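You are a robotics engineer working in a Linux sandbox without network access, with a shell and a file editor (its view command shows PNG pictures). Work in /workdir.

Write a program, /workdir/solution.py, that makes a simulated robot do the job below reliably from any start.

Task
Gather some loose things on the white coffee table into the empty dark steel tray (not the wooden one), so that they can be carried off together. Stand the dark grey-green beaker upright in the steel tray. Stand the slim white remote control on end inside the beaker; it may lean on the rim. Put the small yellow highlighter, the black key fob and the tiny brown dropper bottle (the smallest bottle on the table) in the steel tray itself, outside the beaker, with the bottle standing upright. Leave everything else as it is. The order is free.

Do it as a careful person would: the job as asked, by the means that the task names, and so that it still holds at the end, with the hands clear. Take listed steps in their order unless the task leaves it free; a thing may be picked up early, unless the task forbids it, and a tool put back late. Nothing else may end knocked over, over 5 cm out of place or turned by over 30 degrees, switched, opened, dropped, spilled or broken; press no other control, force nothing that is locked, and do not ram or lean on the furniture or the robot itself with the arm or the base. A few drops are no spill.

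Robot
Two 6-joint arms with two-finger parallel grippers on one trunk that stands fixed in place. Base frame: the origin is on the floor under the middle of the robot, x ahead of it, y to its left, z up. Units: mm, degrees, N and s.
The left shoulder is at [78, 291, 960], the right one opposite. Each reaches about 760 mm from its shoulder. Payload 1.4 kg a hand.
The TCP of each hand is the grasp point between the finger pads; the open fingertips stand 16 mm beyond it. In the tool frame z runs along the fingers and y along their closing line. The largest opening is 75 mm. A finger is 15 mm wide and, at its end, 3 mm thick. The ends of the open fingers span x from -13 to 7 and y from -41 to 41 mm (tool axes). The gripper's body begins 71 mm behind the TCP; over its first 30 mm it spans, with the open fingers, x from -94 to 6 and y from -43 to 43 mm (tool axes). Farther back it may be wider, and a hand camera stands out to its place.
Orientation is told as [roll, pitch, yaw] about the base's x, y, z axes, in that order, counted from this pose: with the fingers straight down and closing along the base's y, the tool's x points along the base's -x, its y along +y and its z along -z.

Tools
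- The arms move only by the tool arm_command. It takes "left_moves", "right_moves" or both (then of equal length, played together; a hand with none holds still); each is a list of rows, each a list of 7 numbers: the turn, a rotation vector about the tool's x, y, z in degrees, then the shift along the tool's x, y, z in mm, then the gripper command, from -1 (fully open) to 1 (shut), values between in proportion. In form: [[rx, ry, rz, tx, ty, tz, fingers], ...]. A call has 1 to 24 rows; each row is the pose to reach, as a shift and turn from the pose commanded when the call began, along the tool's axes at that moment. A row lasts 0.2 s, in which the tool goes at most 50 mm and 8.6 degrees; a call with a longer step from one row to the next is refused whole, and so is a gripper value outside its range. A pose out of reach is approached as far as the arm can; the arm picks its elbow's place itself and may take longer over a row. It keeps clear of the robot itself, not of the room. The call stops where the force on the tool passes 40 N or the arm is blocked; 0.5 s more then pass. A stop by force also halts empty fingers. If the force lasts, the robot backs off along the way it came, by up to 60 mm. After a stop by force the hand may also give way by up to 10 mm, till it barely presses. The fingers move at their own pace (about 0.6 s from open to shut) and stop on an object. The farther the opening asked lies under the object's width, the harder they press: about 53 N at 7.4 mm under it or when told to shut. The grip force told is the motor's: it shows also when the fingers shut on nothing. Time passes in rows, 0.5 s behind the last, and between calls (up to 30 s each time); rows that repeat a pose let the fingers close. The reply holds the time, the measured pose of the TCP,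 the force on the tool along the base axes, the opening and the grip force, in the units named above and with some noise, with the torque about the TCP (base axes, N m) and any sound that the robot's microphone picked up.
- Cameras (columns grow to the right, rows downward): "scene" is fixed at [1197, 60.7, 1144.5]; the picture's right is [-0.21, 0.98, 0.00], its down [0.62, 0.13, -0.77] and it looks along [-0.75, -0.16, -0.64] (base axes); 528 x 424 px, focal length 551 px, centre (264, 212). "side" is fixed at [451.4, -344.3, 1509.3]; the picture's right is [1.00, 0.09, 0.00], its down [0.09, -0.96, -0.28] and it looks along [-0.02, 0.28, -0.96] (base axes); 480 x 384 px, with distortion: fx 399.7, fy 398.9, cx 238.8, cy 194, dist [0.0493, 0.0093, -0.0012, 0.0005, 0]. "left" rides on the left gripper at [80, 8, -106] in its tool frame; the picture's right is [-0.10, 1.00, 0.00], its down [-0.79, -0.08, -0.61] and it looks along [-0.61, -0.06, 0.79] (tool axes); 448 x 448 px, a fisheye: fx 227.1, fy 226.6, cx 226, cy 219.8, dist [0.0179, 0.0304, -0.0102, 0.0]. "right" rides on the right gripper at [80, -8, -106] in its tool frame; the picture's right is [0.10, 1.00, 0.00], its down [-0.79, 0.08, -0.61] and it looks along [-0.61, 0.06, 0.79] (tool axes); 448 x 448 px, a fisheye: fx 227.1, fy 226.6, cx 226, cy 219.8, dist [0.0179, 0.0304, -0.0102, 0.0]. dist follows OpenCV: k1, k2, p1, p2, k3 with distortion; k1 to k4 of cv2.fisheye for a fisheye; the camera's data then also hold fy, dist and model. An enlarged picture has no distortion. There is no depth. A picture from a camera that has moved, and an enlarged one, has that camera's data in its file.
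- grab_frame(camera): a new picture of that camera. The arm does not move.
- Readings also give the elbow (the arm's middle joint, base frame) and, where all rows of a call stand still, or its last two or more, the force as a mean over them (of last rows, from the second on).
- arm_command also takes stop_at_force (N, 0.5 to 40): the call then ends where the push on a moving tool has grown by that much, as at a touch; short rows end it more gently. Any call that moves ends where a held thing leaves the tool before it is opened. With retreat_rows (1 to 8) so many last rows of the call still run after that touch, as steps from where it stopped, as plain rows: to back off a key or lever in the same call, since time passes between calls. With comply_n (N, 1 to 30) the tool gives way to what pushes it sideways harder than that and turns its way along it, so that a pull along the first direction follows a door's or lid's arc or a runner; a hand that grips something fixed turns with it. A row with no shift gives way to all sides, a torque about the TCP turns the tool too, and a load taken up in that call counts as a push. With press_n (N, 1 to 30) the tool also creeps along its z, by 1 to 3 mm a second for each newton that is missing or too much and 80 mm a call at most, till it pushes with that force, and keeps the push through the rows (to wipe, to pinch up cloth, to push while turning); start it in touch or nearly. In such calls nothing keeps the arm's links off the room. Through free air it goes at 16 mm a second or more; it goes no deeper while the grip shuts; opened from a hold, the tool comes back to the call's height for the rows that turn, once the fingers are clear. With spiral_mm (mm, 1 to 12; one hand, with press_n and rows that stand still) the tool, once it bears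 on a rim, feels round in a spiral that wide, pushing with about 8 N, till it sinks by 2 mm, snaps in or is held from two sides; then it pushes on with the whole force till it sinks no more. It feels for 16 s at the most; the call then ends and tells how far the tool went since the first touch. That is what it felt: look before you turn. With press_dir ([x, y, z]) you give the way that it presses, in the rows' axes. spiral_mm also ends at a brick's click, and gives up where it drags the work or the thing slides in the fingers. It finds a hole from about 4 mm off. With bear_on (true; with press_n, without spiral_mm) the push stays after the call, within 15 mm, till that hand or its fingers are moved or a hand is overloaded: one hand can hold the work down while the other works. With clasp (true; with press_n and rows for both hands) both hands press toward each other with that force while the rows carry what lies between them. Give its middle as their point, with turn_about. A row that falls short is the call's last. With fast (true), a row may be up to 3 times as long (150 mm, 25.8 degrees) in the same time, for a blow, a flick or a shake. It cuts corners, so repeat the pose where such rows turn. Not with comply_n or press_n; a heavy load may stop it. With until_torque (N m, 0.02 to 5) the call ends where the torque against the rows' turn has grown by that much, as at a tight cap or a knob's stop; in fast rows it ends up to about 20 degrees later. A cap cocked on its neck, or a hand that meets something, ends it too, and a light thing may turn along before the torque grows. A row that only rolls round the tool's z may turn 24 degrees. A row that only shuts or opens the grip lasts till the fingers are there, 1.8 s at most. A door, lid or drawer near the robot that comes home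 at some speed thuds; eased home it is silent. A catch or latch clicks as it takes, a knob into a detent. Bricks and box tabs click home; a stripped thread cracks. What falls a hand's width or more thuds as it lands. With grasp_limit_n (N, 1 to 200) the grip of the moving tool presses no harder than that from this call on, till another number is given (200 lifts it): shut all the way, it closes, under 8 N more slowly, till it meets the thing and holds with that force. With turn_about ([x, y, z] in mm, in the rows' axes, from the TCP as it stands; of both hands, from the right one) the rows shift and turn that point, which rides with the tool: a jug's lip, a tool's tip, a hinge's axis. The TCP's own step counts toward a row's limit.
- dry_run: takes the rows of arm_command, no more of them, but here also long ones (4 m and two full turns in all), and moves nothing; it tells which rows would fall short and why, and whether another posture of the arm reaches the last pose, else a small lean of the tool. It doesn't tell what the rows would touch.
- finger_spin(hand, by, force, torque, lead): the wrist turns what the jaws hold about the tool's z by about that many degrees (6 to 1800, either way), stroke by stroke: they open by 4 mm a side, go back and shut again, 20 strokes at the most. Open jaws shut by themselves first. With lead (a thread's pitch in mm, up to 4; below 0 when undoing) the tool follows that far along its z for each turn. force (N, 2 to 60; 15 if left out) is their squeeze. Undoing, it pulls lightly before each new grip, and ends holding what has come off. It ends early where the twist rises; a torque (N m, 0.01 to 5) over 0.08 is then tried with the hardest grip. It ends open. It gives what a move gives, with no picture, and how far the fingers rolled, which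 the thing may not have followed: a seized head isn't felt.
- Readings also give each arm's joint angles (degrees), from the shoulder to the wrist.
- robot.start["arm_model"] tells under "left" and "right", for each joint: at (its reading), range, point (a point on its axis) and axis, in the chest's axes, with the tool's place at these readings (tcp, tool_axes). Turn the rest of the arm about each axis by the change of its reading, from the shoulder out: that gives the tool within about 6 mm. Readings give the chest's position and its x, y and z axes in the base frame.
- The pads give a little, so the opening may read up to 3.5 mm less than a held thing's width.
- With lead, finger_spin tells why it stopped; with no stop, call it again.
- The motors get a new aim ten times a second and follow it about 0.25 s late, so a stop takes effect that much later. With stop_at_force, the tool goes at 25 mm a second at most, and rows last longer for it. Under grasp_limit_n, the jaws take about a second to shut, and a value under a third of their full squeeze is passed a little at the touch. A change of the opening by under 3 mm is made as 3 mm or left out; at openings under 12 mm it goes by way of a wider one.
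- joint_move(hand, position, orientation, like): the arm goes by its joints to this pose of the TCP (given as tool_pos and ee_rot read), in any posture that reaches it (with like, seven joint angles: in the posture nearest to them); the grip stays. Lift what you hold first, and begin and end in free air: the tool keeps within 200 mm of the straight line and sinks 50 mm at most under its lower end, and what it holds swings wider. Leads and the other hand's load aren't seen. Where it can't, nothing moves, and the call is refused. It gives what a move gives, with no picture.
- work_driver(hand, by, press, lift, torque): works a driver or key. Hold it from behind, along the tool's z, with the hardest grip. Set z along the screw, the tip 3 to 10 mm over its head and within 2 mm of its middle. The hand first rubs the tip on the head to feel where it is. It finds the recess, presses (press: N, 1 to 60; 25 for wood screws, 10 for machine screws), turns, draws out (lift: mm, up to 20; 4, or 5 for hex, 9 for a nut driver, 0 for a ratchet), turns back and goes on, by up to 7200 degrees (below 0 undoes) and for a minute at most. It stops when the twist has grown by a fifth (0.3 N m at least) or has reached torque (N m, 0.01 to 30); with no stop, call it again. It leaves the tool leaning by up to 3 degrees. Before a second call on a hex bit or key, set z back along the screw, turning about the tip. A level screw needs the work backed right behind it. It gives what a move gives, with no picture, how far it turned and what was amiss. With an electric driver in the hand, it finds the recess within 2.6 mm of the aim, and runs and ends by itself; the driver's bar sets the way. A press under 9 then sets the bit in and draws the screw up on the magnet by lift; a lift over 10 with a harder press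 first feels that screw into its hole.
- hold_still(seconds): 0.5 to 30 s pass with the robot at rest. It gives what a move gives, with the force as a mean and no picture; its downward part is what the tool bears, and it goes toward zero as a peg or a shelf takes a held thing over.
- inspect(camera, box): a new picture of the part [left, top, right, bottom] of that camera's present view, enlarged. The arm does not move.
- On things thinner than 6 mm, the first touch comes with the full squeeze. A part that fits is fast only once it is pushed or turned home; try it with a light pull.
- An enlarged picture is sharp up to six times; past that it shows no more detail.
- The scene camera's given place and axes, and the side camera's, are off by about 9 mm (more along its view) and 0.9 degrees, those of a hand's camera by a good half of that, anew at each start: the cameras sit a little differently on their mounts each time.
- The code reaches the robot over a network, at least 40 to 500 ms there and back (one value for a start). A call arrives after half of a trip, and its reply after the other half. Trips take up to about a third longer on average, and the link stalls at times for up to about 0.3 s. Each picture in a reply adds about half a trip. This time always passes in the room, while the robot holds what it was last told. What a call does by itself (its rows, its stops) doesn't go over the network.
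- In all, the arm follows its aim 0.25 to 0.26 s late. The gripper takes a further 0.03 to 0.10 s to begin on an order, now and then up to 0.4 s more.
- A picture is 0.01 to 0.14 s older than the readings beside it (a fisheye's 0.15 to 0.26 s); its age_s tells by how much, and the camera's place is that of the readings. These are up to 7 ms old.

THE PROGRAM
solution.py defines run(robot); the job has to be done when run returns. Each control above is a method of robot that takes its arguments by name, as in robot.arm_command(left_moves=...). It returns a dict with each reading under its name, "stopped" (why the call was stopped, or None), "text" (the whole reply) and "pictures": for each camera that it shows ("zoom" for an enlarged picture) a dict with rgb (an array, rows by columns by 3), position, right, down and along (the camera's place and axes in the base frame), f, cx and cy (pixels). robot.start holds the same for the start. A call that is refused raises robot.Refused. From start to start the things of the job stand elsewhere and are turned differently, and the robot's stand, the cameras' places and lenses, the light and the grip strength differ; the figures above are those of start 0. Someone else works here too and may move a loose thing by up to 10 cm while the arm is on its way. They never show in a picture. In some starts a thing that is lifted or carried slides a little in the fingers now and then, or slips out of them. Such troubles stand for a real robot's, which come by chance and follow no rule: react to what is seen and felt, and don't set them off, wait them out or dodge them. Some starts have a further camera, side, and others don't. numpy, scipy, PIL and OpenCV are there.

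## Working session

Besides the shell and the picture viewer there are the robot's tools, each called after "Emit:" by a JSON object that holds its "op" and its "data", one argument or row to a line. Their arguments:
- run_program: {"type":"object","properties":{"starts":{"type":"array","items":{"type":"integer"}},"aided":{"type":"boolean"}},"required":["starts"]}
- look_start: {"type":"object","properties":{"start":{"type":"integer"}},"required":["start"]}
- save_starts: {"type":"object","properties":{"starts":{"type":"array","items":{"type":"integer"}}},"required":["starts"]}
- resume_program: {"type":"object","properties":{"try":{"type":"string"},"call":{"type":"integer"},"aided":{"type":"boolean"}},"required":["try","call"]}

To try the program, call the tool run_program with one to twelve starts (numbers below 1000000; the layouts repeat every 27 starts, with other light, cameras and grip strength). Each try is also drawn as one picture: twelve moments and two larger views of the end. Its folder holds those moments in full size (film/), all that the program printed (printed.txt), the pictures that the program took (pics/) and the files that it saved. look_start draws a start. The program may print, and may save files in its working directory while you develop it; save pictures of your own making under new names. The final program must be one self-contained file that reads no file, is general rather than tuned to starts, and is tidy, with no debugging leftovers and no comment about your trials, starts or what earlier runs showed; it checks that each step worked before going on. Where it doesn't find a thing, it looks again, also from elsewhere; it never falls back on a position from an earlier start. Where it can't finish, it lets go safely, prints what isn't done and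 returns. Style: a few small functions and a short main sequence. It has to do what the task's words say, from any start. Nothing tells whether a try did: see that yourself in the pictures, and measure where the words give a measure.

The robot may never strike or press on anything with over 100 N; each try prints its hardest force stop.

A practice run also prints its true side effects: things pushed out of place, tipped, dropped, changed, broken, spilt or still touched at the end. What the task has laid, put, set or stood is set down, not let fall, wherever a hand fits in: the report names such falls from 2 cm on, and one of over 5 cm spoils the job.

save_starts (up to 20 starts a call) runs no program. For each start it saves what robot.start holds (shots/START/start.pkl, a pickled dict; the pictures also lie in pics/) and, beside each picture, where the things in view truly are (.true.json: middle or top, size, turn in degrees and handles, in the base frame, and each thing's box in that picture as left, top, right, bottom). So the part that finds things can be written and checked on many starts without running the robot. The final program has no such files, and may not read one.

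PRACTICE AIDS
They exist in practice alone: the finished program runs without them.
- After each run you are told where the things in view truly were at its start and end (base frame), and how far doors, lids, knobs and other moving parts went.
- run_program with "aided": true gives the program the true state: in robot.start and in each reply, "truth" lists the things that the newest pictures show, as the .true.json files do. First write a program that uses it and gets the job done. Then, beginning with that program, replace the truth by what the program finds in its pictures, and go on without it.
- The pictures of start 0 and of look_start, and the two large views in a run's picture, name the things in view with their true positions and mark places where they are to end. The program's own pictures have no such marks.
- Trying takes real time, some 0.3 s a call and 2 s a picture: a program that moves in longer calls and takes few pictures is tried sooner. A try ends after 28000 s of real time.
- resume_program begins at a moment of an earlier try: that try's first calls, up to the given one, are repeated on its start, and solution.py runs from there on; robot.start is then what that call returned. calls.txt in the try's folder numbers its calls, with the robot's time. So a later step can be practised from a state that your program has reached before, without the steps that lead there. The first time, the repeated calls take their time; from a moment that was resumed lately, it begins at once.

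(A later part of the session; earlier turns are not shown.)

View /workdir/v/ends066.png

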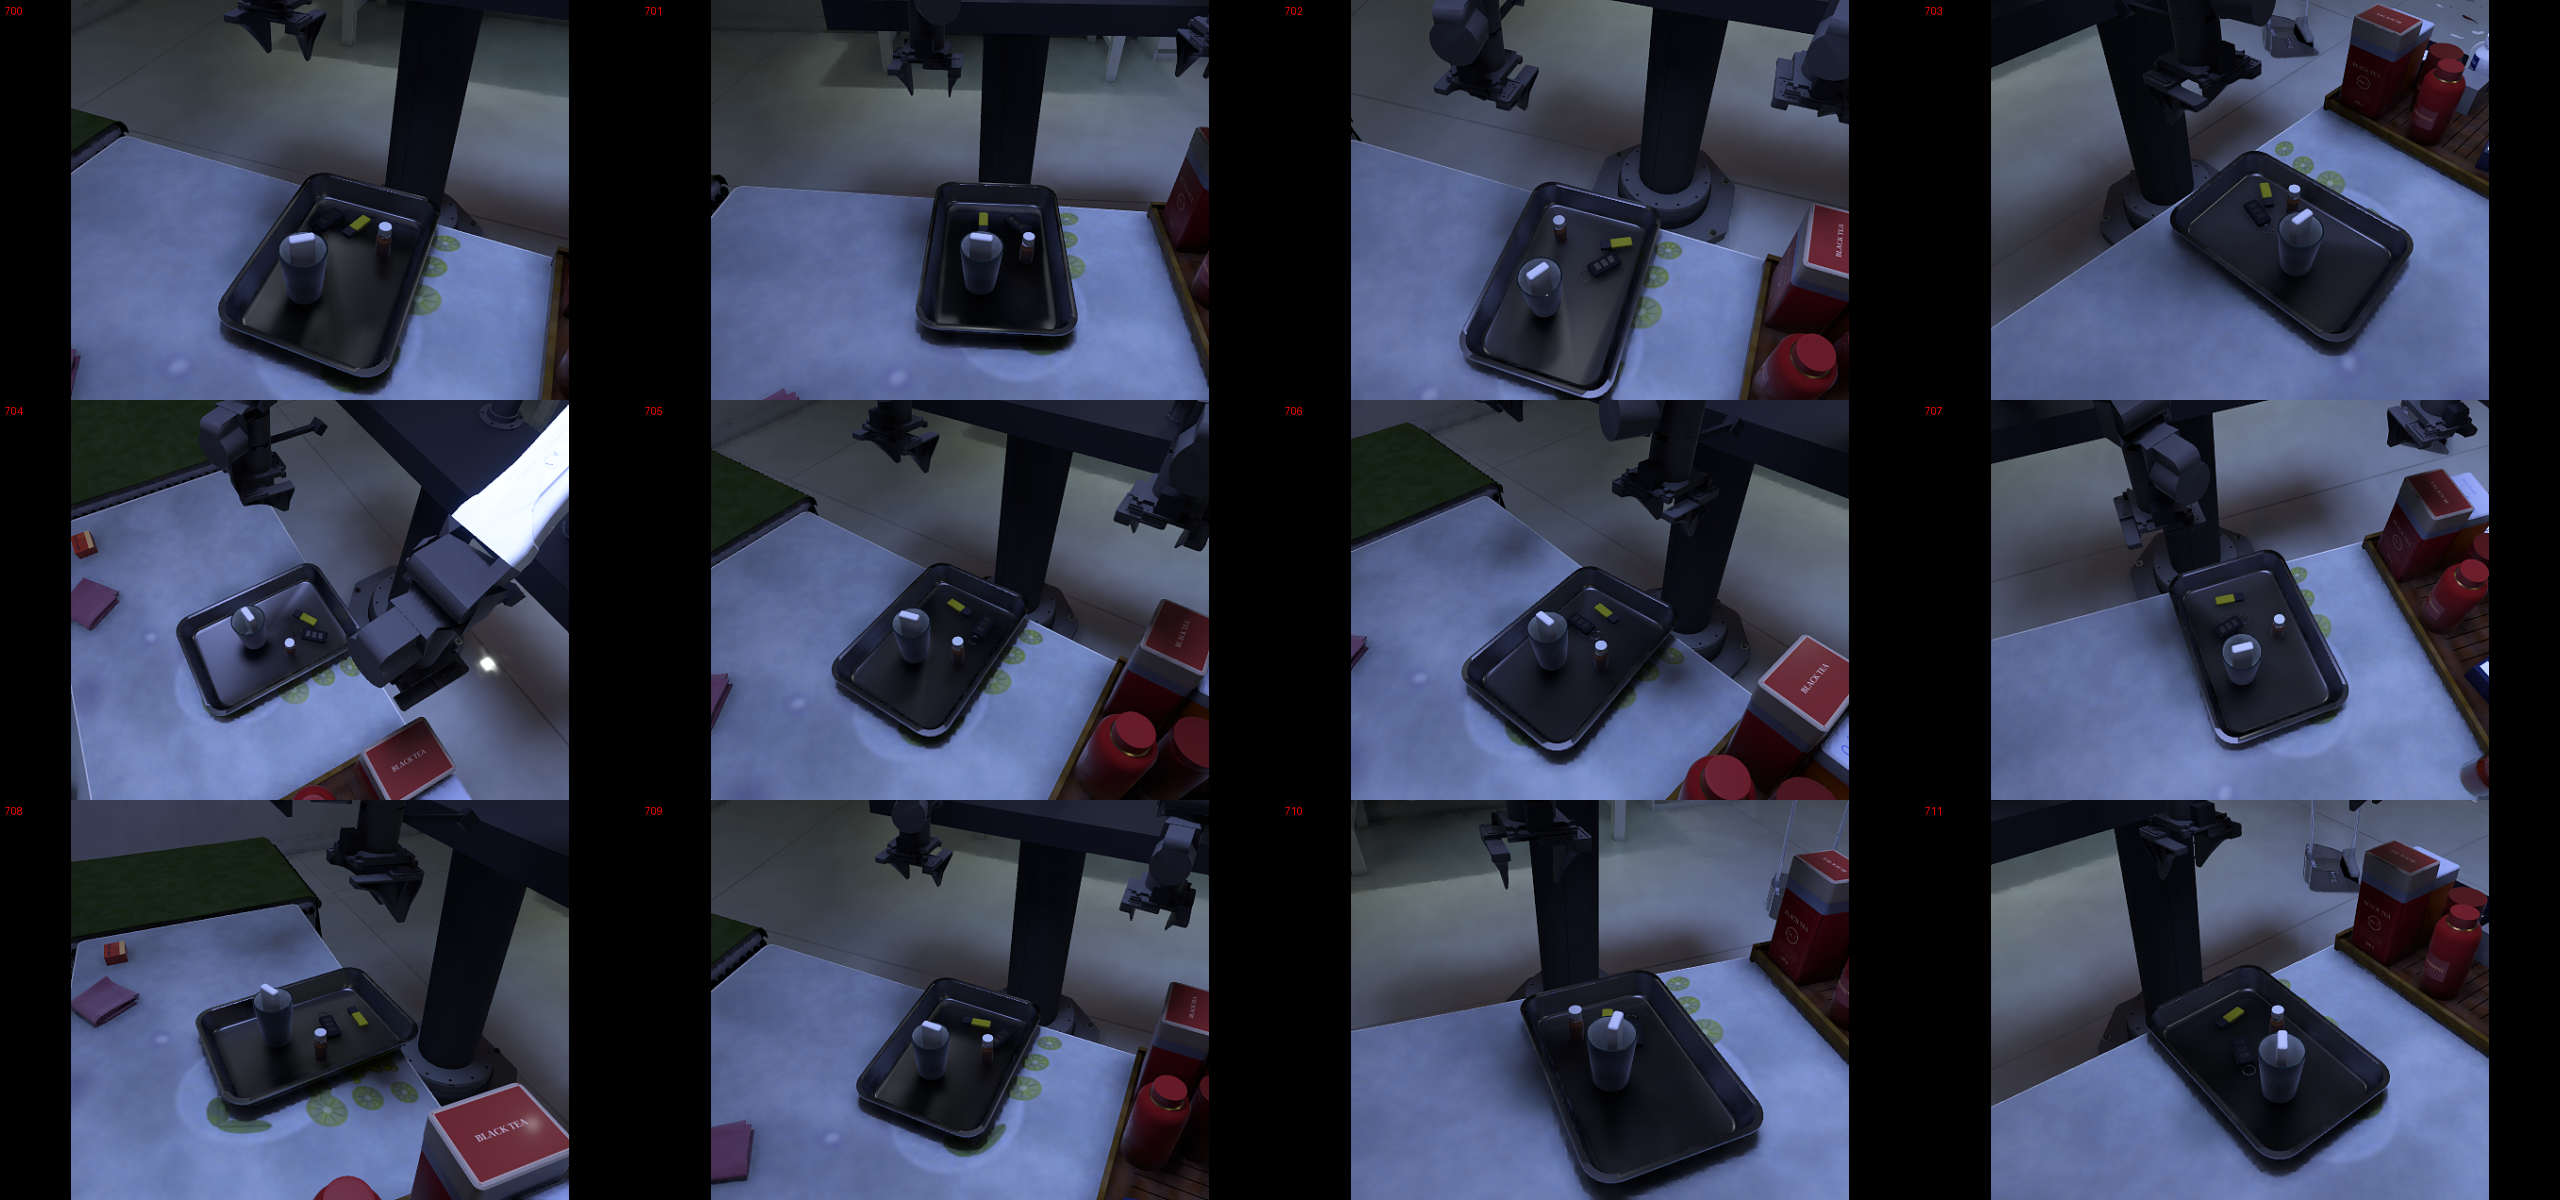

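```bash
cd /workdir && sed -n 330,800p solution.py
```

```text
    return frame(60, 300 * SIDES[side], 960)


def bearing(hand, poses):
    """The direction from the hand's shoulder to the poses."""
    way = (poses - hand.shoulder)[..., :3, 3]
    return np.degrees(np.arctan2(way[..., 1], way[..., 0]))


def slack(side, poses):
    """How many degrees the joints stay from their nearest limit in these poses of the hand; below 0: out of reach."""
    upper, fore = 264, 252.2
    wrist = apply(poses, [WRIST])[..., 0, :] - shoulder(side)[:3, 3]
    out = unit(wrist * [1, 1, 0])
    r, across, z = (np.einsum('...i,...ij->j...', axis, poses[..., :3, :3]) for axis in (out, np.cross(UP, out), UP))
    lean = np.arctan2(-r[2], z[2])
    far, high = (wrist * out).sum(-1) - 20 - 74 * np.sin(lean), wrist[..., 2] + 74 * np.cos(lean)
    span = np.hypot(far, high)
    rise = np.arctan2(high, far) + np.arccos(np.clip((upper ** 2 + span ** 2 - fore ** 2) / (2 * upper * span), -1, 1))
    drop = np.arctan2(high - upper * np.sin(rise), far - upper * np.cos(rise))
    ahead = r * np.cos(lean) + z * np.sin(lean)
    rise, drop, lean, sideways, roll = np.degrees(
        [rise, drop, lean, np.arcsin(across[2].clip(-1, 1)), np.arctan2(ahead[1], ahead[0])])
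    return np.min([rise + 28, (rise - drop - 12 - (span - upper - fore).clip(0)) / 2, 160 - rise + drop,
                   88 - abs(drop + 76.25 - lean), 88 - abs(sideways), 118 - abs(roll)], 0)


# ---------------------------------------------------------------- driving one hand

def path(*stops, step=40):
    """Poses a row apart, from the first of the stops through the others. The wrist never rolls round behind."""
    def parts(pose):
        twist = np.degrees(np.arctan2(pose[1, 0] - pose[0, 1], pose[0, 0] + pose[1, 1]))
        swing = Rotation.from_matrix((pose @ frame(yaw=-twist))[:3, :3]).as_rotvec(degrees=True)
        return np.r_[pose[:3, 3], swing, twist]

    rows = []
    for a, b in zip(map(parts, stops), map(parts, stops[1:])):
        count = int(max(np.linalg.norm((b - a)[:3]) / step, np.linalg.norm((b - a)[3:]) / 6)) + 1
        rows.extend(np.linspace(a, b, count + 1)[1:])
    rows = np.array(rows)
    return turned(frame(*rows.T[:3], yaw=rows[:, 6]), Rotation.from_rotvec(rows[:, 3:6], degrees=True).as_matrix())


class Hand:
    """A hand and its camera. Its readings are off by `bias` and `tilt`, which are told anew from the pictures."""

    def __init__(self, robot, side):
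        self.robot, self.side, self.reading = robot, side, robot.start
        self.bias, self.tilt, self.mount, self.biases = np.zeros(3), np.eye(3), np.eye(4), []
        self.asked, self.load, self.taken_at = OPEN, None, None
        camera = picture(robot.start['pictures'][side])
        self.camera = camera._replace(pose=inv(self.read) @ camera.pose)

    @property
    def read(self):
        return frame(*self.reading[self.side + '_tool_pos'], *self.reading[self.side + '_ee_rot'])

    @property
    def pose(self):
        return self.as_true(self.read)

    @property
    def shoulder(self):
        return self.as_true(shoulder(self.side))

    @property
    def opening(self):
        return self.reading[self.side + '_opening']

    @property
    def push(self):
        return self.reading[self.side + '_contact_force'][2]

    def as_true(self, poses):
        return shifted(turned(poses, self.tilt), -self.bias)

    def as_read(self, poses):
        return shifted(turned(poses, self.tilt.T), self.bias)

    def slack(self, poses):
        return slack(self.side, self.as_read(poses))

    def is_at(self, pose):
        self.bias, self.tilt = (self.read - pose)[:3, 3], pose[:3, :3] @ self.read[:3, :3].T
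        self.biases = [self.bias]

    def send(self, steps):
        """Play poses that are counted from the hand as it stands."""
        rows = np.c_[Rotation.from_matrix(steps[:, :3, :3]).as_rotvec(degrees=True), steps[:, :3, 3]]
        rows = np.c_[rows * [-1, 1, -1, -1, 1, -1], np.full(len(rows), 1 - 2 * self.asked / OPEN)]
        try:
            self.reading = self.robot.arm_command(**{self.side + '_moves': rows.tolist()})
        except self.robot.Refused as refusal:
            raise Setback(f'a move of the {self.side} arm was refused: {refusal}')
        if self.reading['stopped']:
            raise Setback(f"the {self.side} arm was stopped: {self.reading['stopped']}")

    def move(self, *stops, step=40, start=None):
        """Go through the stops, from where the hand is or from the `start` that something holds it back from.

        The move ends at a row that falls short.
        """
        start = self.read if start is None else self.as_read(start)
        rows = np.r_[start[None], path(start, *map(self.as_read, stops), step=step)]
        for i in range(0, len(rows) - 1, 24):
            self.send(inv(rows[i]) @ rows[i + 1:i + 25])
            if 'out of reach' in self.reading['text']:
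                break

    def reach(self, pose):
        """Move to the pose, and make up for what the joints' friction leaves undone."""
        for _ in range(4 if self.slack(pose) > 1 else 1):
            if distance(self.pose, pose) > 2.5 or turn(self.pose, pose) > 2:
                self.move(pose, step=20)

    def grip(self, opening):
        if self.asked != opening:
            self.asked = opening
            self.send(np.eye(4)[None])

    def look(self, points=None, behind=(), between=False):
        """A picture, enlarged round the points if any.

        The hand and each (model, pose) of `behind` count as unseen; the fingers hide nothing that is `between` them.
        """
        self.reading = self.robot.hold_still(seconds=.5)
        if points is None:
            pic = picture(self.robot.grab_frame(camera=self.side)['pictures'][self.side])
            cv2.circle(pic.seen, tuple(pic.centre.astype(int)), 340, 0, 200)
        else:
            uv = project(self.camera, apply(inv(self.pose @ self.mount), points))
            half = np.clip(np.ptp(uv, axis=0).max() / 2, 37, 150)
            middle = np.clip((uv.min(0) + uv.max(0)) / 2, half, len(self.camera.seen) - half)
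            box = np.r_[middle - half, middle + half].astype(int).tolist()
            pic = picture(self.robot.inspect(camera=self.side, box=box)['pictures']['zoom'])
        pic = pic._replace(pose=self.pose @ self.mount @ inv(self.read) @ pic.pose)
        for model, pose in [(GRIPPER + finger_model(self.opening) * (not between), self.pose), *behind]:
            pic.seen[grow(draw(pic, model, pose)[1], int(pic.f[0] / 60)) > 0] = 0
        return pic

    def calibrate(self):
        """Tell from the open fingertips how the camera sits on its mount."""
        self.grip(OPEN)
        pic = self.look(apply(self.pose, grid((-20, 7), (-52, 52), (-16, 10))), between=True)
        score, fingers = best(refine(pic, finger_model(OPEN), self.pose @ start, [8, 8, 8, 0, 0, 0], (3, 1.5, .7))
                              for start in combine(frame(y=[-4, 4]), frame([-6, 6], 0, [9, -9])))
        if score > .25:
            self.mount = inv(fingers) @ self.pose @ self.mount


# ---------------------------------------------------------------- keeping clear of the room

CELL, MAP_CORNER, MAP_CELLS = 2.0, np.array([0, -800]), (800, 500)


def cells(points):
    return np.rint((points[..., :2] - MAP_CORNER) / CELL).astype(np.int32)


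def hand_points(opening):
    """The fingers, and with some room round them the gripper's body, the wrist and the camera."""
    cuts = [(-16, 5, 3), (-8, 12, 4), (0, 20, 6), (10, 30, 8), (20, 39, 11), (30, 48, 15), (42, 60, 20), (57, 100, 28)]
    fingers = np.concatenate([grid((-7, back), (opening / 2, opening / 2 + thick), (z, z), 20)
                              for z, back, thick in cuts])
    camera = apply(combine(frame(-86, [-30, -10, 10, 30], 120), frame(pitch=np.arange(0, 360, 45))), [[19, 0, 0]])
    return np.r_[fingers, fingers * [1, -1, 1], grid((-12, 100), (-52, 52), (68, 68), 26), camera[:, 0],
                 grid((-50, 100), (-50, 50), (125, 125), 50), disc(100, 200, 44)[::4]]


def thing_points(name):
    points = corners(MODEL[name], np.eye(4))
    return np.unique(np.round(np.r_[points, points * [.5, 1, 1], points * [0, 1, 1]] / 4), axis=0) * 4


class Terrain:
    """The height of everything on the table, seen from above. The bottle, which tips easily, gets a wide berth."""

    def __init__(self, world, without=None):
        self.grown = {0: np.full(MAP_CELLS, TABLE, np.float32)}
        for k in np.linspace(0, 1, 13):
            size = np.array(TRAY_RIM) if k == 0 else (1 - k) * np.array([400, 270]) + k * np.array(TRAY_FLOOR)
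            self.fill(apply(world['tray'], outline(*size, 0, corner=50 - 28 * k)), RIM + k * (FLOOR - RIM))
        for name in SIZE.keys() & world.keys() - {without}:
            berth = 1.7 if name == 'bottle' and not lies(name, world[name]) else 1
            points = corners(MODEL[name], world[name] @ np.diag([berth, berth, 1, 1]))
            self.fill(points, points[:, 2].max())
        for points in sum(world['clutter'].values(), []):
            self.fill(points, points[0, 2])

    def fill(self, points, height):
        cv2.fillConvexPoly(self.grown[0], cv2.convexHull(cells(points)), float(height))

    def above(self, points, margin):
        """How high the lowest of the points is over what stands within `margin` of it."""
        if margin not in self.grown:
            self.grown[margin] = grow(self.grown[0], int(margin / CELL))
        at = cells(points).clip(0, np.array(MAP_CELLS[::-1]) - 1)
        return (points[..., 2] - self.grown[margin][at[..., 1], at[..., 0]]).min(-1)

    def strain(self, points, margins=(2, 6, 10, 16, 22)):
        """0 with the widest of the margins round the points, growing as they get less, infinite without any."""
        tight = sum(self.above(points, margin) < -2.5 for margin in margins)
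        return np.where(tight < len(margins), tight ** 2, np.inf)

    def hides(self, points, eyes):
        """The share of the points that something hides from each of the eyes."""
        lines = points[:, None] + np.linspace(0, .5, 20)[:, None] * (eyes[:, None, None, :3, 3] - points[:, None])
        return (self.above(lines, 0) < -2.5).mean(1)


# ---------------------------------------------------------------- ways to hold a thing: poses of the hand and costs

def in_tray(world, pose):
    return bool((abs((inv(world['tray']) @ pose)[:2, 3]) < np.array(TRAY_RIM) / 2 - 15).all())


def beside(world, hand, poses):
    """How far the poses are from the tray's middle, toward this hand's side."""
    return SIDES[hand.side] * (poses - world['tray'])[..., 1, 3]


def surface(world, pose):
    return FLOOR if in_tray(world, pose) else TABLE


def rest_on(poses, points, height):
    """The poses raised or lowered till the lowest of their points is at this height."""
    return shifted(poses, (height - apply(poses, points)[..., 2].min(-1))[..., None] * UP)


def stretch(hand, poses):
    """The cost of coming near the joints' limits."""
    room = hand.slack(poses)
    return np.where(room > 1.5, np.maximum(8 - room, 0) ** 2 / 8, np.inf)


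def fingertips(name):
    return grid((-7, 5), np.array([-.5, .5]) * OPENING[name], (-16, -16), 80)


def across(world, name, along, pitches, rolls=0):
    """Hand poses across the width of a thing that lies, with the fingertips down on the surface."""
    pose = world[name]
    poses = combine(level(pose, 0), frame(yaw=[0, 180]), frame(along), frame(roll=rolls), frame(pitch=pitches),
                    frame(-2, 0, 9))
    return rest_on(poses, fingertips(name), surface(world, pose))


def grasps(world, name, hand):
    """The beaker by its rim, the standing bottle by its body, what lies across its width."""
    pose, turns, pitches = world[name], frame(yaw=np.arange(0, 360, 15)), np.arange(-55, 36, 5)
    if name == 'beaker':
        poses = combine(pose, turns, frame(0, [39.5, -39.5], 54, [-5, 5]), frame(pitch=pitches[2:12]), frame(-8, 0, -4))
    elif name in FLAT:
        poses = across(world, name, [0, -10, -20], pitches[:-2], [0, -8, 8])
    elif lies(name, pose):
        poses = across(world, name, [6, -10], pitches, [0, -15, 15])
    else:
        poses = combine(pose, turns, frame(pitch=pitches[2:-5]), frame(-4, 0, 4))
    awkward = lies(name, pose) * (gap(poses, pose) / 15 + 40 * abs(poses[:, 2, 1]))
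    return poses, 6 * (1 - poses[:, 2, 2]) + awkward + stretch(hand, poses)


def end_grasps(world, name, hand):
    """The remote by one end, so that it hangs down when the fingers point ahead."""
    poses = across(world, name, 50, [10, 15, 20, 25])
    return poses, stretch(hand, poses)


def presses(world, name, hand):
    """One tip of the open fingers on a lying thing, best on its nearer half. That reaches farther than any grasp.

    A finger that lies too flat touches with its slippery edge instead of its pad.
    """
    height, width, length = sorted(SIZE[name])
    ends = level(world[name], world[name][2, 3] + height / 2) @ frame([(width - length) / 2, (length - width) / 2])
    aims = [frame(*end[:3, 3], yaw=bearing(hand, end) + np.arange(-30, 31, 10))
            for end in sorted(ends, key=lambda end: gap(end, hand.shoulder))]
    tips = [frame(yaw=-side * np.array([0, 20, 40, 60])) @ frame(7, side * 38.5, 16) for side in (-1, 1)]
    poses = combine(aims, frame(5, 0, 4, 0, np.arange(-50, -29, 4)), tips)
    room, flat, farther = hand.slack(poses), (.7 - poses[:, 2, 2]).clip(0), np.repeat([0, 1], len(poses) // 2)
    return poses, np.where(room > -8, np.maximum(5 - room, 0) ** 2 + 200 * flat + 100 * farther, np.inf)


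def as_held(world, name, hand):
    return hand.pose[None], np.zeros(1)


def askew(name, grips, held):
    """The grips, also with the thing leaning a little: set down so, on one edge, it settles when let go."""
    most, low = 20 if name in FLAT else 4, -SIZE[name][2] / 2
    angles = np.linspace(-most, most, 7)
    leans = combine(frame(roll=.6 * angles), frame(pitch=angles)) if held else frame(pitch=angles[1::2])
    poses = combine(rest_on(leans, corners(MODEL[name], np.eye(4)), low), grips)
    lift = (low - apply(poses, fingertips(name))[..., 2].min(-1)).clip(0)
    return shifted(poses, lift[:, None] * UP), np.repeat(turn(leans, np.eye(4)) * 4 / most, len(grips)) + lift / 3


def opening(name, holds):
    return OPEN if holds is presses else OPENING[name]


# ---------------------------------------------------------------- places to put a thing: its poses and costs

HOME = {'bottle': (10, 78), 'highlighter': (-125, -10), 'fob': (-105, 55), 'beaker': (60, -30)}   # wished-for spots


def spots(world, name, hand, places, height, yaws, pitch=0):
    """The thing at those of the places that the hand may reach, and the cost of its nearness to anything else."""
    goals = combine(places[gap(places, hand.shoulder) < 640], frame(pitch=pitch, yaw=yaws))
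    goals[:, 2, 3] = height + abs(goals[:, 2, :3]) @ SIZE[name] / 2
    return goals, Terrain(world, name).strain(apply(goals, thing_points(name)), (4, 10, 16, 24, 32))


def tray_places(world, name, hand, home=None):
    """Free places on the tray's floor; for the beaker, where the remote can be brought to it."""
    floor = combine(world['tray'], frame(*grid((-155, 155), (-95, 95), (0, 0), 10).T))
    yaws = np.arange(0, 360, 20) if lies(name, world[name]) else heading(world[name]) + np.arange(-60, 61, 20)
    goals, costs = spots(world, name, hand, floor, FLOOR, yaws)
    costs = costs + gap(goals, world['tray'] @ frame(*home or HOME[name])) / 25
    if name == 'beaker':
        turns = bearing(hand, goals)[:, None] + [-30, -15, 0, 15, 30]
        costs = costs + stretch(hand, frame(goals[:, :1, 3], goals[:, 1:2, 3], FLOOR + 125, 0, -75, turns)).min(1)
    return goals, costs


def aside_places(world, name, hand):
    """Places on this hand's side of the tray, out of the other hand's way."""
    goals, costs = tray_places(world, name, hand, home=(-110, 70 * SIDES[hand.side]))
    return goals, np.where(beside(world, hand, goals) > 20, costs, np.inf)


def in_beaker(world, name, hand):
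    """The remote on end in the beaker, if need be leaning a little."""
    stand = frame(*world['beaker'][:2, 3], FLOOR + 5 + SIZE[name][0] / 2, yaw=np.arange(0, 360, 10))
    goals = combine(stand, frame(pitch=np.add.outer([-90, 90], [0, -5, 5, -10, 10]).ravel()), frame(roll=[0, 180]))
    return goals, 400 * (1 - abs(goals[:, 2, 0]))


def front_edge(world):
    """The table is taken to end at the foremost point of the things as each was first seen."""
    return min(world['fronts'].values())


def on_table(world, goals, costs, name, berth=0):
    """Rule out places beyond the table's front edge, and add a cost to those within `berth` of it."""
    room = apply(goals, thing_points(name))[..., 0].min(1) - front_edge(world)
    return goals, np.where(room > 0, costs + (berth - room).clip(0) / 4, np.inf)


def table_places(world, name, hand, pitch=0):
    """Free places on the table round the thing."""
    around = combine(frame(*world[name][:2, 3]), frame(*grid((-180, 90), (-135, 135), (0, 0), 15).T))
    goals, costs = spots(world, name, hand, around, TABLE, np.arange(0, 360, 20), pitch)
    return on_table(world, goals, costs + gap(goals, world[name]) / 50, name)


def handy_places(world, name, hand):
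    """Places on the table where the thing is well taken: the remote across the arm, other flat things along it."""
    goals, costs = table_places(world, name, hand)
    off_line = abs(np.sin(np.radians(heading(goals) - bearing(hand, goals) - 90 * (name == 'remote'))))
    wanted = 330 if name == 'remote' else 440
    return goals, costs + 20 * off_line * (name in FLAT) + abs(gap(goals, hand.shoulder) - wanted) / 15


def righting_places(world, name, hand):
    """Places where a toppled thing won't roll off the table, best so that it can be taken at a slant and stood up."""
    goals, costs = table_places(world, name, hand, 90)
    poses = goals[:, None] @ frame(0, 0, 6, 0, [-60, 45], [0, 180])
    cramped = Terrain(world, name).strain(apply(poses, hand_points(OPENING[name])) + 4 * UP) - hand.slack(poses) / 4
    rolling = abs(goals[:, 1, 2])
    costs = costs + 10 + 8 * rolling + (cramped + stretch(hand, poses)).min(1).clip(max=30)
    safe = goals[:, 0, 3] > front_edge(world) + 30 + 45 * rolling
    return goals, np.where(safe & (hand.load is not None or turn(goals, world[name]) > 45), costs, np.inf)


def nearer_places(world, name, hand):
    """Places nearer to the shoulder, or with more room round them, that the thing can slide to in a straight line."""
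    shifts = grid((-200, 60), (-140, 140), (0, 0), 10)
    goals = combine(frame(*shifts.T), world[name])
    terrain, now = Terrain(world, name), apply(world[name], thing_points(name))
    costs = terrain.strain(now + shifts[:, None], (4, 12, 24, 40)) + 3 * np.max(
        [terrain.strain(now + k * shifts[:, None], (0, 4)) for k in (.2, .4, .6, .8)], 0)
    costs = costs + np.maximum(gap(goals, hand.shoulder) - 400, 0) / 8 + gap(goals, world[name]) / 50
    costs[gap(goals, world[name]) < 30] = np.inf
    return (goals, costs) if in_tray(world, world[name]) else on_table(world, goals, costs, name, berth=20)


# ---------------------------------------------------------------- choosing the next step

Plan = namedtuple('Plan', 'name hand holds places grasp goal end cost')


def change(poses, now):
    """A cost that makes a new plan keep to the pose already taken."""
    return np.minimum(gap(poses, now) + turn(poses, now), 40) / 10


def choose(world, name, hand, holds, places, keep=None):
    """The cheapest pair of a hold and a place for which the hand reaches and fits at both ends, or None."""
    terrain, points = Terrain(world, name), hand_points(opening(name, holds))
    sag, stages = (12 * UP, np.linspace(0, 1, 7)[1:]) if holds is presses else (0, [1])
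    poses, costs = holds(world, name, hand)
    if not hand.load:
        hidden = terrain.hides(apply(world[name], thing_points(name)), shifted(poses @ hand.camera.pose, 45 * UP))
        costs = costs + terrain.strain(apply(poses, points) - sag) + 25 * hidden
        costs = costs + turn(poses, hand.pose) / 100 + change(poses, hand.pose)
        costs = costs + sum(2 * (4 - change(poses, failed)) for failed in world['failed'])
    usable = [i for i in np.argsort(costs)[:100] if costs[i] < np.inf]
    goals, goal_costs = places(world, name, hand)
    goal_costs = goal_costs + (0 if keep is None else change(goals, keep))
    goals, goal_costs = goals[np.isfinite(goal_costs)], goal_costs[np.isfinite(goal_costs)]
    if not usable or not len(goals):
        return None
    grasped = inv(world[name]) @ poses[usable]
    grips, extra = (grasped, 0) if places in (in_beaker, nearer_places) else askew(name, grasped, hand.load)
    costs = np.resize(costs[usable], len(grips)) + extra
    totals = np.array([stretch(hand, goals @ grip) + cost + goal_costs for grip, cost in zip(grips, costs)])
    order, plan = np.argsort(totals, axis=None)[:np.isfinite(totals).sum()], None
    for start in range(0, len(order), 500):
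        i, j = np.unravel_index(order[start:start + 500], totals.shape)
        if plan and plan.cost <= totals[i[0], j[0]]:
            break
        way = [world[name] + k * (goals[j] - world[name]) for k in stages]
        full = totals[i, j] + np.max([terrain.strain(apply(w @ grips[i], points) - sag) for w in way], 0)
        k = full.argmin()
        if full[k] < (plan.cost if plan else np.inf):
            plan = Plan(name, hand, holds, places, grasped[i[k] % len(usable)], goals[j[k]],
                        goals[j[k]] @ grips[i[k]], full[k])
    return plan


def finished(world, name):
    pose = world.get(name)
    if pose is None or not in_tray(world, pose):
        return False
    if name == 'remote':
        return finished(world, 'beaker') and bool(gap(pose, world['beaker']) < 30 and abs(pose[2, 0]) > .8)
    return name in FLAT or not lies(name, pose)


def next_step(world, hands, name):
    """Carry the thing to its place, unless it pays to lay it better, slide it nearer or make room for it first."""
    hand, other = sorted(hands, key=lambda hand: gap(world[name], hand.shoulder))
    final = (end_grasps, in_beaker) if name == 'remote' else (grasps, tray_places)
    direct = choose(world, name, hand, *final)
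    if direct and direct.cost < 20:
        return direct
    better = choose(world, name, hand, grasps, handy_places)
    if not better and name not in FLAT and lies(name, world[name]):
        better = choose(world, name, hand, grasps, righting_places)
    slides = name in FLAT or lies(name, world[name]) and not better
    nearer = slides and choose(world, name, hand, presses, nearer_places)
    room = [choose(world, thing, other, grasps, aside_places)
            or thing in FLAT and choose(world, thing, other, presses, nearer_places)
            for thing in SMALL if finished(world, thing) and beside(world, hand, world[thing]) > 0]
    ways = [direct] if direct else []
    for first in filter(None, [better, nearer, *room]):
        then = choose({**world, first.name: first.goal}, name, hand, *final)
        ways += [first._replace(cost=first.cost + 5 + then.cost)] if then else []
    if ways:
        return min(ways, key=lambda plan: plan.cost)
    return next(filter(None, [*room, better])) if better else nearer


def next_plan(world, hands):
    """The first step that can be made: tall things go before the flat ones beside them, near ones before far ones."""
    flat = sorted({'highlighter', 'fob'} & world.keys(), key=lambda name: gap(world[name], shoulder('left')))
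    for name in ['bottle', *flat, 'beaker'] + ['remote'] * finished(world, 'beaker'):
        plan = name in world and not finished(world, name) and next_step(world, hands, name)
```

```bash
cd /workdir && sed -n 800,1263p solution.py
```

```text
        plan = name in world and not finished(world, name) and next_step(world, hands, name)
        if plan:
            return plan


# ---------------------------------------------------------------- finding the things

SURE = .36      # the least score of a match that is believed
STEEL = .42     # the tray's brightness, counted from the table's
LOOKOUTS = [(110, 130), (160, 40), (50, 170)]       # how far back from the tray's middle and aside a hand looks down


def ground(world, pose):
    """How bright the surface under a thing is."""
    return STEEL if in_tray(world, pose) else 1.0


def distinct(found, count, apart=25):
    """The best matches that are not at the same place."""
    kept = []
    for score, pose in sorted(found, key=lambda match: -match[0]):
        if len(kept) < count and all(gap(pose, other) > apart for _, other in kept):
            kept.append((score, pose))
    return kept


def find_tray(pic, tilt=0):
    """The steel tray's score and pose in a picture whose camera may be tilted by so many degrees."""
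    found, eye = [], frame(*pic.pose[:3, 3])
    for roll, pitch in product({-tilt, 0, tilt}, repeat=2):
        nod = eye @ frame(roll=roll, pitch=pitch) @ inv(eye)
        view = window(pic._replace(pose=nod @ pic.pose), outline(700, 700, RIM, 540), 4.5, LOOK_DOWN)
        score, pose = search(view, MODEL['tray'], frame(540, 0, RIM, yaw=np.arange(-36, 37, 4)))[0]
        found.append((score, inv(nod) @ pose))
    play = [20, 20, 10, tilt, tilt, 5]
    found = [refine(pic, MODEL['tray'], pose, play, (6, 3), axes=LOOK_DOWN) for _, pose in distinct(found, 4, -1)]
    return refine(pic, MODEL['tray'], best(found)[1], play, (1.8,), axes=LOOK_DOWN)


def find_clutter(pic, world, side):
    """The outlines of the wooden tray and of the tins on it, if their brown and red show on this side."""
    view = window(pic, outline(500, 400, RIM - 10, 520, world['tray'][1, 3] + 370 * side), 2.5, LOOK_DOWN)
    plain = window(pic, apply(world['tray'], outline(400, 500, 0)), 5, LOOK_DOWN).rgb.reshape(-1, 3)
    white = np.median(plain[plain.sum(1) > np.percentile(plain.sum(1), 70)], 0)
    red, green, blue = np.log((cv2.GaussianBlur(view.rgb, (0, 0), 1) + 6.) / (white + 6)).transpose(2, 0, 1)
    warm = view.seen * (red - blue > .35) * (red - green > .12)
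    for name in SIZE.keys() & world.keys():
        warm[grow(draw(view, MODEL[name], world[name])[1], 2) > 0] = 0
    patches = cv2.connectedComponents(grow(warm, 1))[1]
    tins = np.flatnonzero(np.bincount(patches[warm * (red - green > .7) > 0]) > 600)
    if not len(tins):
        return []
    hull = cv2.convexHull(np.argwhere(np.isin(patches, tins).T).astype(np.int32))[:, 0]
    edge = view.pose[:3, 3] + ray(view, hull) * (view.pose[2, 3] - RIM + 10)
    return [edge + 15 * UP, edge + [28, 28 * side, 235]]


def candidates(pic, world, name, side, toppled=False):
    """Where the thing may be, in the tray or on this side of it, going by a wide picture."""
    height = TABLE + SIZE[name][0 if toppled else 2] / 2
    area = grid((300, 740), world['tray'][1, 3] + side * np.array([-110, 400]), (height, height), 130)
    view = window(pic, area, 1.6 if name in SMALL else 2.5, LOOK_DOWN, margin=40)
    flat = toppled or name in FLAT
    poses = frame(*area.mean(0), 0, 90 * toppled, np.arange(0, 360, 12)) if flat else frame(*area.T)
    found = [(score, pose) for shade in (1.0, STEEL) for score, pose in search(view, MODEL[name], poses, shade)
             if ground(world, pose) == shade]
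    poses = [spun(pose, yaw) for _, pose in distinct(found, 5) for yaw in (0, 180)[:1 + flat]]
    return distinct([refine(pic, MODEL[name], pose, [8, 8, 0, 0, 0, 10 * flat], (2, 1.2), ground(world, pose),
                            level(pose, height)) for pose in poses], 3)


def surroundings(name, pose, doubt):
    return (corners(MODEL[name], pose)[:, None] + doubt * np.r_[np.eye(3), -np.eye(3)]).reshape(-1, 3)


def match(pic, name, pose, doubt, play, shades, pivot=None):
    """Seek the thing within about `doubt` of the pose, before any of these backgrounds: (score, pose)."""
    view, fits = window(pic, surroundings(name, pose, doubt), 1.2), []
    depths = np.outer([-.7, 0, .7], doubt * unit(pose[:3, 3] - pic.pose[:3, 3]))
    tries = [shifted(spun(pose, yaw), depth) for depth in depths for yaw in {-play[5], 0, play[5]}]
    for shade in shades:
        found = [m for m in search(view, MODEL[name], tries, shade) if distance(m[1], pose) < 1.8 * doubt]
        for start in [pose] + [seen for _, seen in distinct(found, 2, 6)]:
            about = level(start, start[2, 3]) if pivot is None else pivot
            score, seen = refine(pic, MODEL[name], start, play, (2, 1.2), shade, about)
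            fits.append((score - .04 * (distance(seen, pose) / doubt) ** 2, seen, shade, about))
    _, seen, shade, about = best(fits)
    return refine(pic, MODEL[name], seen, play, (.6,), shade, about)


def sight(world, hand, name, pose, doubt, behind=()):
    """Look closely for a thing that rests near this pose: (score, pose). The glossy beaker mirrors any background."""
    pic = hand.look(surroundings(name, pose, doubt), behind)
    shades = {1.0, STEEL} if name == 'beaker' else {ground(world, pose)}
    return match(pic, name, pose, doubt, [10, 10, 10, 2, 2, 10 * lies(name, pose)], shades)


def settled(seen, like):
    """The pose `like`, moved and turned on its surface to where the thing was seen."""
    return shifted(spun(like, heading(seen @ inv(like))), (seen - like)[:3, 3] * [1, 1, 0])


def at_height(pic, pose, height):
    """The pose slid along the camera's line of sight to this height."""
    way = (pose - pic.pose)[:3, 3]
    return shifted(pose, way * (height - pose[2, 3]) / way[2])


def tray_from_afar(robot):
    """The tray's score and pose as the fixed camera shows it."""
    pic = picture(robot.grab_frame(camera='scene')['pictures']['scene'])
    score, pose = find_tray(pic)
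    return score, at_height(pic, pose, RIM)


def remote_in_beaker(world, hand):
    """The remote's pose if its white end shows over the beaker's mouth."""
    top = shifted(world['beaker'], 86 * UP)
    pic = hand.look(apply(top, disc(150, 0)))
    view = window(pic, apply(top, disc(110, 0)), 1.2)
    _, end = search(view, REMOTE_END, top @ frame(yaw=np.arange(0, 180, 10)), .6)[0]
    if refine(pic, REMOTE_END, end, [8] * 6, (1.2,), .6)[0] > .47:
        return top @ frame(z=-SIZE['remote'][0] / 2, pitch=90)


def locate(world, hand, name, pic):
    """The thing's pose: where it was last, or else the best of the free places that the wide picture points to."""
    def free(pose):
        return all(gap(pose, world[other]) > 20 for other in SIZE.keys() & world.keys() - {name})

    def guesses():
        if name in world and not (name == 'remote' and finished(world, name)):
            yield world[name]
        for toppled in (False, True)[:1 + (name == 'bottle')]:
            likely = candidates(pic, world, name, SIDES[hand.side], toppled)
            yield from (pose for score, pose in likely if score > .33 and free(pose))

    found = [(0, np.eye(4))]
    for guess in guesses():
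        score, seen = sight(world, hand, name, guess, 20)
        found.append((score, settled(at_height(pic, seen, guess[2, 3]), guess)))
        if score > SURE + .12:
            break
    score, pose = best(found)
    if score > SURE + .1 * lies(name, pose):
        return pose
    if name == 'remote' and finished(world, 'beaker'):
        return remote_in_beaker(world, hand)


def take_bearings(world, hand, back, aside):
    """Look down from beside the tray's near end, and tell from the tray where the hand truly is.

    Returns the picture, or None if it shows no tray. The fixed camera tells where the tray is, unless it is far out.
    """
    x, y = world['tray'][:2, 3] + [-back, SIDES[hand.side] * aside]
    spots = frame(x - np.arange(0, 150, 15), y, 790, pitch=-5)
    travel(world, hand, spots[np.argmax(hand.slack(spots) > 3)])
    pic = hand.look()
    score, seen = find_tray(pic, 4)
    if score < .33:
        return None
    _, tray = tray_from_afar(hand.robot)
    world['tray'] = tray if gap(tray, seen) < 120 and abs(heading(tray) - heading(seen)) < 9 else level(seen, RIM)
    hand.is_at(world['tray'] @ inv(seen) @ hand.pose)
    return pic._replace(pose=world['tray'] @ inv(seen) @ pic.pose)


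def look_round(world, hand, names, spot):
    """Seek the things from one spot, and return the names of those that it did not show."""
    side, pic, missing = SIDES[hand.side], take_bearings(world, hand, *spot), []
    if pic is None:
        return names
    for name in names:
        elsewhere = name in world and beside(world, hand, world[name]) < -150
        pose = world[name] if elsewhere else locate(world, hand, name, pic)
        if pose is None:
            missing.append(name)
        else:
            world[name] = pose
            world['fronts'].setdefault(name, corners(MODEL[name], pose)[:, 0].min())
    world['clutter'][hand.side] = find_clutter(pic, world, side)
    return missing


def survey(world, hands, spots):
    """Find the things anew, and each hand's bearings; what one spot doesn't show is sought from the others."""
    missing = list(SIZE)
    for spot, (hand, other) in product(spots, [hands, hands[::-1]]):
        make_way(world, other)
        missing = look_round(world, hand, missing, spot)
        if not missing and other.biases:
            break
    for name in missing:
        world.pop(name, None)


# ---------------------------------------------------------------- handling the things

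def raised(pose, height):
    return shifted(pose, max(height - pose[2, 3], 0) * UP)


def carried(world, hand):
    return [(MODEL[hand.load], world[hand.load])] if hand.load else []


def carry_along(world, hand, before):
    """Keep the load's pose in step with the hand's."""
    if hand.load:
        world[hand.load] = hand.pose @ inv(before) @ world[hand.load]


def travel(world, hand, goal):
    """Go up, across and down to the goal, just so high that the hand and its load pass over everything."""
    terrain, points = Terrain(world, hand.load), hand_points(hand.opening)
    if hand.load:
        points = np.r_[points, apply(inv(hand.pose) @ world[hand.load], thing_points(hand.load))]
    way = np.r_[hand.pose[None], path(hand.pose, goal, step=15)]
    room = 35 if gap(hand.pose, goal) > 80 else 18
    needs = [(way[:, 2, 3] + room - terrain.above(apply(way, points), margin)).max() for margin in (24, 12, 4)]
    height, before = next(need for need in needs if need < needs[-1] + 70), hand.pose
    top = raised(goal, height)
    hand.move(raised(hand.pose, height))
    if hand.slack(top) > 1:
        hand.move(top)
        hand.reach(top)
    hand.move(top, goal)
    hand.reach(goal)
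    carry_along(world, hand, before)


def make_way(world, hand):
    """Take an idle hand up and away from the tray."""
    if beside(world, hand, hand.pose) < 240 or hand.pose[2, 3] < 640:
        travel(world, hand, frame(380, world['tray'][1, 3] + 330 * SIDES[hand.side], 820))


def lower(hand, goal, beyond, early=12):
    """Come straight down to the goal, and at most so far beyond it. Tells whether something held the hand up."""
    hand.reach(shifted(goal, (early + 23) * UP))
    hand.move(shifted(goal, early * UP), step=12)
    heights, push = [hand.pose[2, 3]], hand.push
    while heights[-1] > goal[2, 3] + 1.5 - beyond:
        hand.move(shifted(hand.pose, (goal - hand.pose)[:3, 3] * [.4, .4, 0] - 3 * UP))
        heights.append(hand.pose[2, 3])
        if hand.push > push + 15 or len(heights) > 3 and heights[-4] - heights[-1] < 3.5:
            hand.move(shifted(hand.pose, 6 * UP))
            return True
    return False


def over(world, name, hand, pose):
    """The pose from which the hand looks at a thing before it comes down on it."""
    top = corners(MODEL[name], world[name])[:, 2].max()
    return raised(shifted(pose, 45 * UP), top + 35 + pose[2, 3] - apply(pose, hand_points(hand.opening))[:, 2].min())


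def approach(world, plan):
    """Bring the hand over the thing and look. What the thing seems to be off is put down to the hand's readings."""
    name, hand = plan.name, plan.hand
    for attempt in range(4):
        hand.grip(opening(name, plan.holds))
        hover = over(world, name, hand, world[name] @ plan.grasp)
        if attempt and gap(hover, hand.pose) < 20 and turn(hover, hand.pose) < 12:
            break
        travel(world, hand, hover)
        score, seen = sight(world, hand, name, world[name], 35)
        if score < SURE:
            world['failed'].append(world.pop(name) @ plan.grasp)
            raise Setback(f'the {name} is not where it was')
        error = (seen - world[name])[:3, 3].clip([-16, -16, -40], [16, 16, 40])
        hand.bias, world[name] = hand.bias + error, settled(shifted(seen, -error), world[name])
        plan = choose(world, name, hand, plan.holds, plan.places)
        if not plan:
            return None
    hand.biases.append(hand.bias)
    travel(world, hand, over(world, name, hand, world[name] @ plan.grasp))
    return plan


def check_load(world, hand):
    """Feel that the thing is in the hand and see how it sits there, unless it is flat and shows only its end."""
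    name, pose = hand.load, world[hand.load]
    if abs(hand.opening - (5 if name == 'beaker' else SIZE[name][1])) > 4:
        raise Setback(f'the {name} is not in the hand')
    if name not in FLAT or unit((inv(pose) @ hand.pose @ hand.camera.pose)[:3, 3])[2] > .6:
        pic = hand.look(surroundings(name, pose, 12), between=name != 'beaker')
        play = [8, 3, 8, 1, 1.5, 0] if name == 'bottle' else [8, 4, 8, 3, 4, 3]
        score, seen = match(pic, name, pose, 12, play, {1.0, STEEL}, hand.pose)
        if score < .22:
            raise Setback(f'the {name} does not sit in the hand as it should')
        world[name] = seen


def pick_up(world, plan):
    """Close the fingers on the thing, lift it a little and check the hold."""
    name, hand = plan.name, plan.hand
    lower(hand, world[name] @ plan.grasp, 15 * lies(name, world[name]))
    hand.grip(0)
    hand.load, hand.taken_at = name, hand.read
    hand.move(shifted(hand.pose, 40 * UP), step=12)
    world[name] = hand.pose @ inv(plan.grasp)
    check_load(world, hand)


def replan(world, plan):
    """The plan for the thing as it now sits in the hand."""
    new = choose(world, plan.name, plan.hand, as_held, plan.places, keep=plan.goal)
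    if not new:
        raise Setback(f'there is no place for the {plan.name} as it is held')
    return new


def release(world, plan):
    """Lower the thing till its surface bears it, let go and rise."""
    name, hand = plan.name, plan.hand
    lower(hand, plan.end, 20, early=20)
    hand.grip(OPENING[name])
    hand.load, world[name] = None, plan.goal
    hand.move(over(world, name, hand, hand.pose), step=12)


def put_down(world, plan):
    """Carry the thing over its place, see that it and the tray are as they were, and set it down."""
    hand, before = plan.hand, plan.hand.pose
    hand.bias = np.mean(hand.biases, 0)
    carry_along(world, hand, before)
    plan = replan(world, plan)
    travel(world, hand, shifted(plan.end, 60 * UP))
    score, tray = tray_from_afar(hand.robot)
    if score > .3 and gap(tray, world['tray']) > 20:
        raise Setback('the tray is not where it was')
    check_load(world, hand)
    plan = replan(world, plan)
    travel(world, hand, shifted(plan.end, 60 * UP))
    release(world, plan)


def insert(world, plan):
    """Stand the remote in the beaker, which the camera sees past it only from behind and aside."""
    hand = plan.hand
    for back in (100, 30, 30, 30):
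        plan = replan(world, plan)
        goal = plan.end
        travel(world, hand, shifted(goal, frame(yaw=heading(goal))[:3, :3] @ [-back, 70 * SIDES[hand.side], 130]))
        check_load(world, hand)
        score, seen = sight(world, hand, 'beaker', world['beaker'], 15 + back / 3, carried(world, hand))
        if score < .25:
            raise Setback('the beaker is not where it was')
        error = (seen - world['beaker'])[:3, 3]
        hand.bias, world['remote'] = hand.bias + error, shifted(world['remote'], -error)
        if back < 100:
            plan = replan(world, plan)
            travel(world, hand, shifted(plan.end, 138 * UP))
            before = hand.pose
            if not lower(hand, shifted(plan.end, 80 * UP), 0, early=35):
                return release(world, plan)
            hand.move(before)
    raise Setback('the remote does not go into the beaker')


def slide(world, plan):
    """Bend the soft wrist so that a fingertip bears on the thing, draw it along, ease off and rise.

    Each leg is a move of its own, because the bend may fall short at the arm's full reach.
    """
    name, hand = plan.name, plan.hand
    lower(hand, world[name] @ plan.grasp, 15)
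    wrist = frame(*apply(hand.pose, [[44, 0, 240]])[0], yaw=bearing(hand, hand.pose))
    start, way = hand.pose, (plan.goal - world[name])[:3, 3]
    bent = wrist @ frame(pitch=15) @ inv(wrist) @ start
    stops = [start, bent, shifted(bent, way), shifted(start, way), shifted(start, way + 50 * UP)]
    for last, stop in zip(stops, stops[1:]):
        hand.move(stop, step=20, start=last)
    world[name] = plan.goal


def confirm(world, hand, name):
    """See, from above the tray's wall, that the thing has come to rest where it was meant to."""
    hand.move(shifted(hand.pose, 70 * UP))
    score, seen = sight(world, hand, name, world[name], 25)
    if score < SURE:
        del world[name]
        raise Setback(f'the {name} did not come to rest as it should')
    world[name] = settled(seen, world[name])


def recover(world, hand):
    """Set down what the hand still holds, on a free spot or else where it was taken, and lift the hand clear."""
    name = hand.load
    if name and hand.opening > 2:
        plan = choose(world, name, hand, as_held, handy_places)
        for goal in ([plan.end] if plan else []) + [hand.as_true(hand.taken_at)]:
            with suppress(Setback):
                travel(world, hand, shifted(goal, 50 * UP))
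                lower(hand, goal, 20)
                break
    hand.load = None
    with suppress(Setback):
        if name:
            world.pop(name)
            hand.grip(OPENING[name])
        hand.move(shifted(hand.pose, 60 * UP))


# ---------------------------------------------------------------- the job

def carry_out(world, plan):
    """One step: slide a thing, or carry it. A hold with which it failed is avoided from then on."""
    plan = approach(world, plan)
    if not plan:
        return
    world['failed'].append(world[plan.name] @ plan.grasp)
    if plan.holds is presses:
        slide(world, plan)
    else:
        pick_up(world, plan)
        (insert if plan.places is in_beaker else put_down)(world, plan)
    if plan.places is not in_beaker:
        confirm(world, plan.hand, plan.name)
    world['failed'].pop()


def first_look(robot):
    """What is known before the hands have looked: where the tray is, and that tall things may stand anywhere."""
    unseen = {side: [outline(900, 800, 740, 450, 400 * sign)] for side, sign in SIDES.items()}
    return {'tray': tray_from_afar(robot)[1], 'clutter': unseen, 'fronts': {}, 'failed': []}


def undone(world):
    return [name for name in SIZE if not finished(world, name)]


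def fresh_plan(world, hands):
    """The next step after a new look. If there is none, what is still undone is sought afresh from other spots."""
    for spots in (LOOKOUTS, LOOKOUTS[1:]):
        survey(world, hands, spots)
        plan = next_plan(world, hands)
        if plan or not undone(world):
            return plan
        for name in undone(world):
            world.pop(name, None)


def run(robot):
    """Make step after step, till a fresh look shows that nothing more can be done."""
    hands, world = [Hand(robot, side) for side in ('right', 'left')], first_look(robot)
    for hand in hands:
        hand.calibrate()
    plan = None
    for _ in range(24):
        try:
            plan = plan and next_plan(world, hands) or fresh_plan(world, hands)
            if not plan:
                break
            hands.sort(key=lambda hand: hand is not plan.hand)
            make_way(world, hands[1])
            carry_out(world, plan)
        except Setback as trouble:
            print(trouble)
            recover(world, hands[0])
            plan = None
    print('Not in place: ' + ', '.join(undone(world)) if undone(world) else 'Everything is in the tray.')
```

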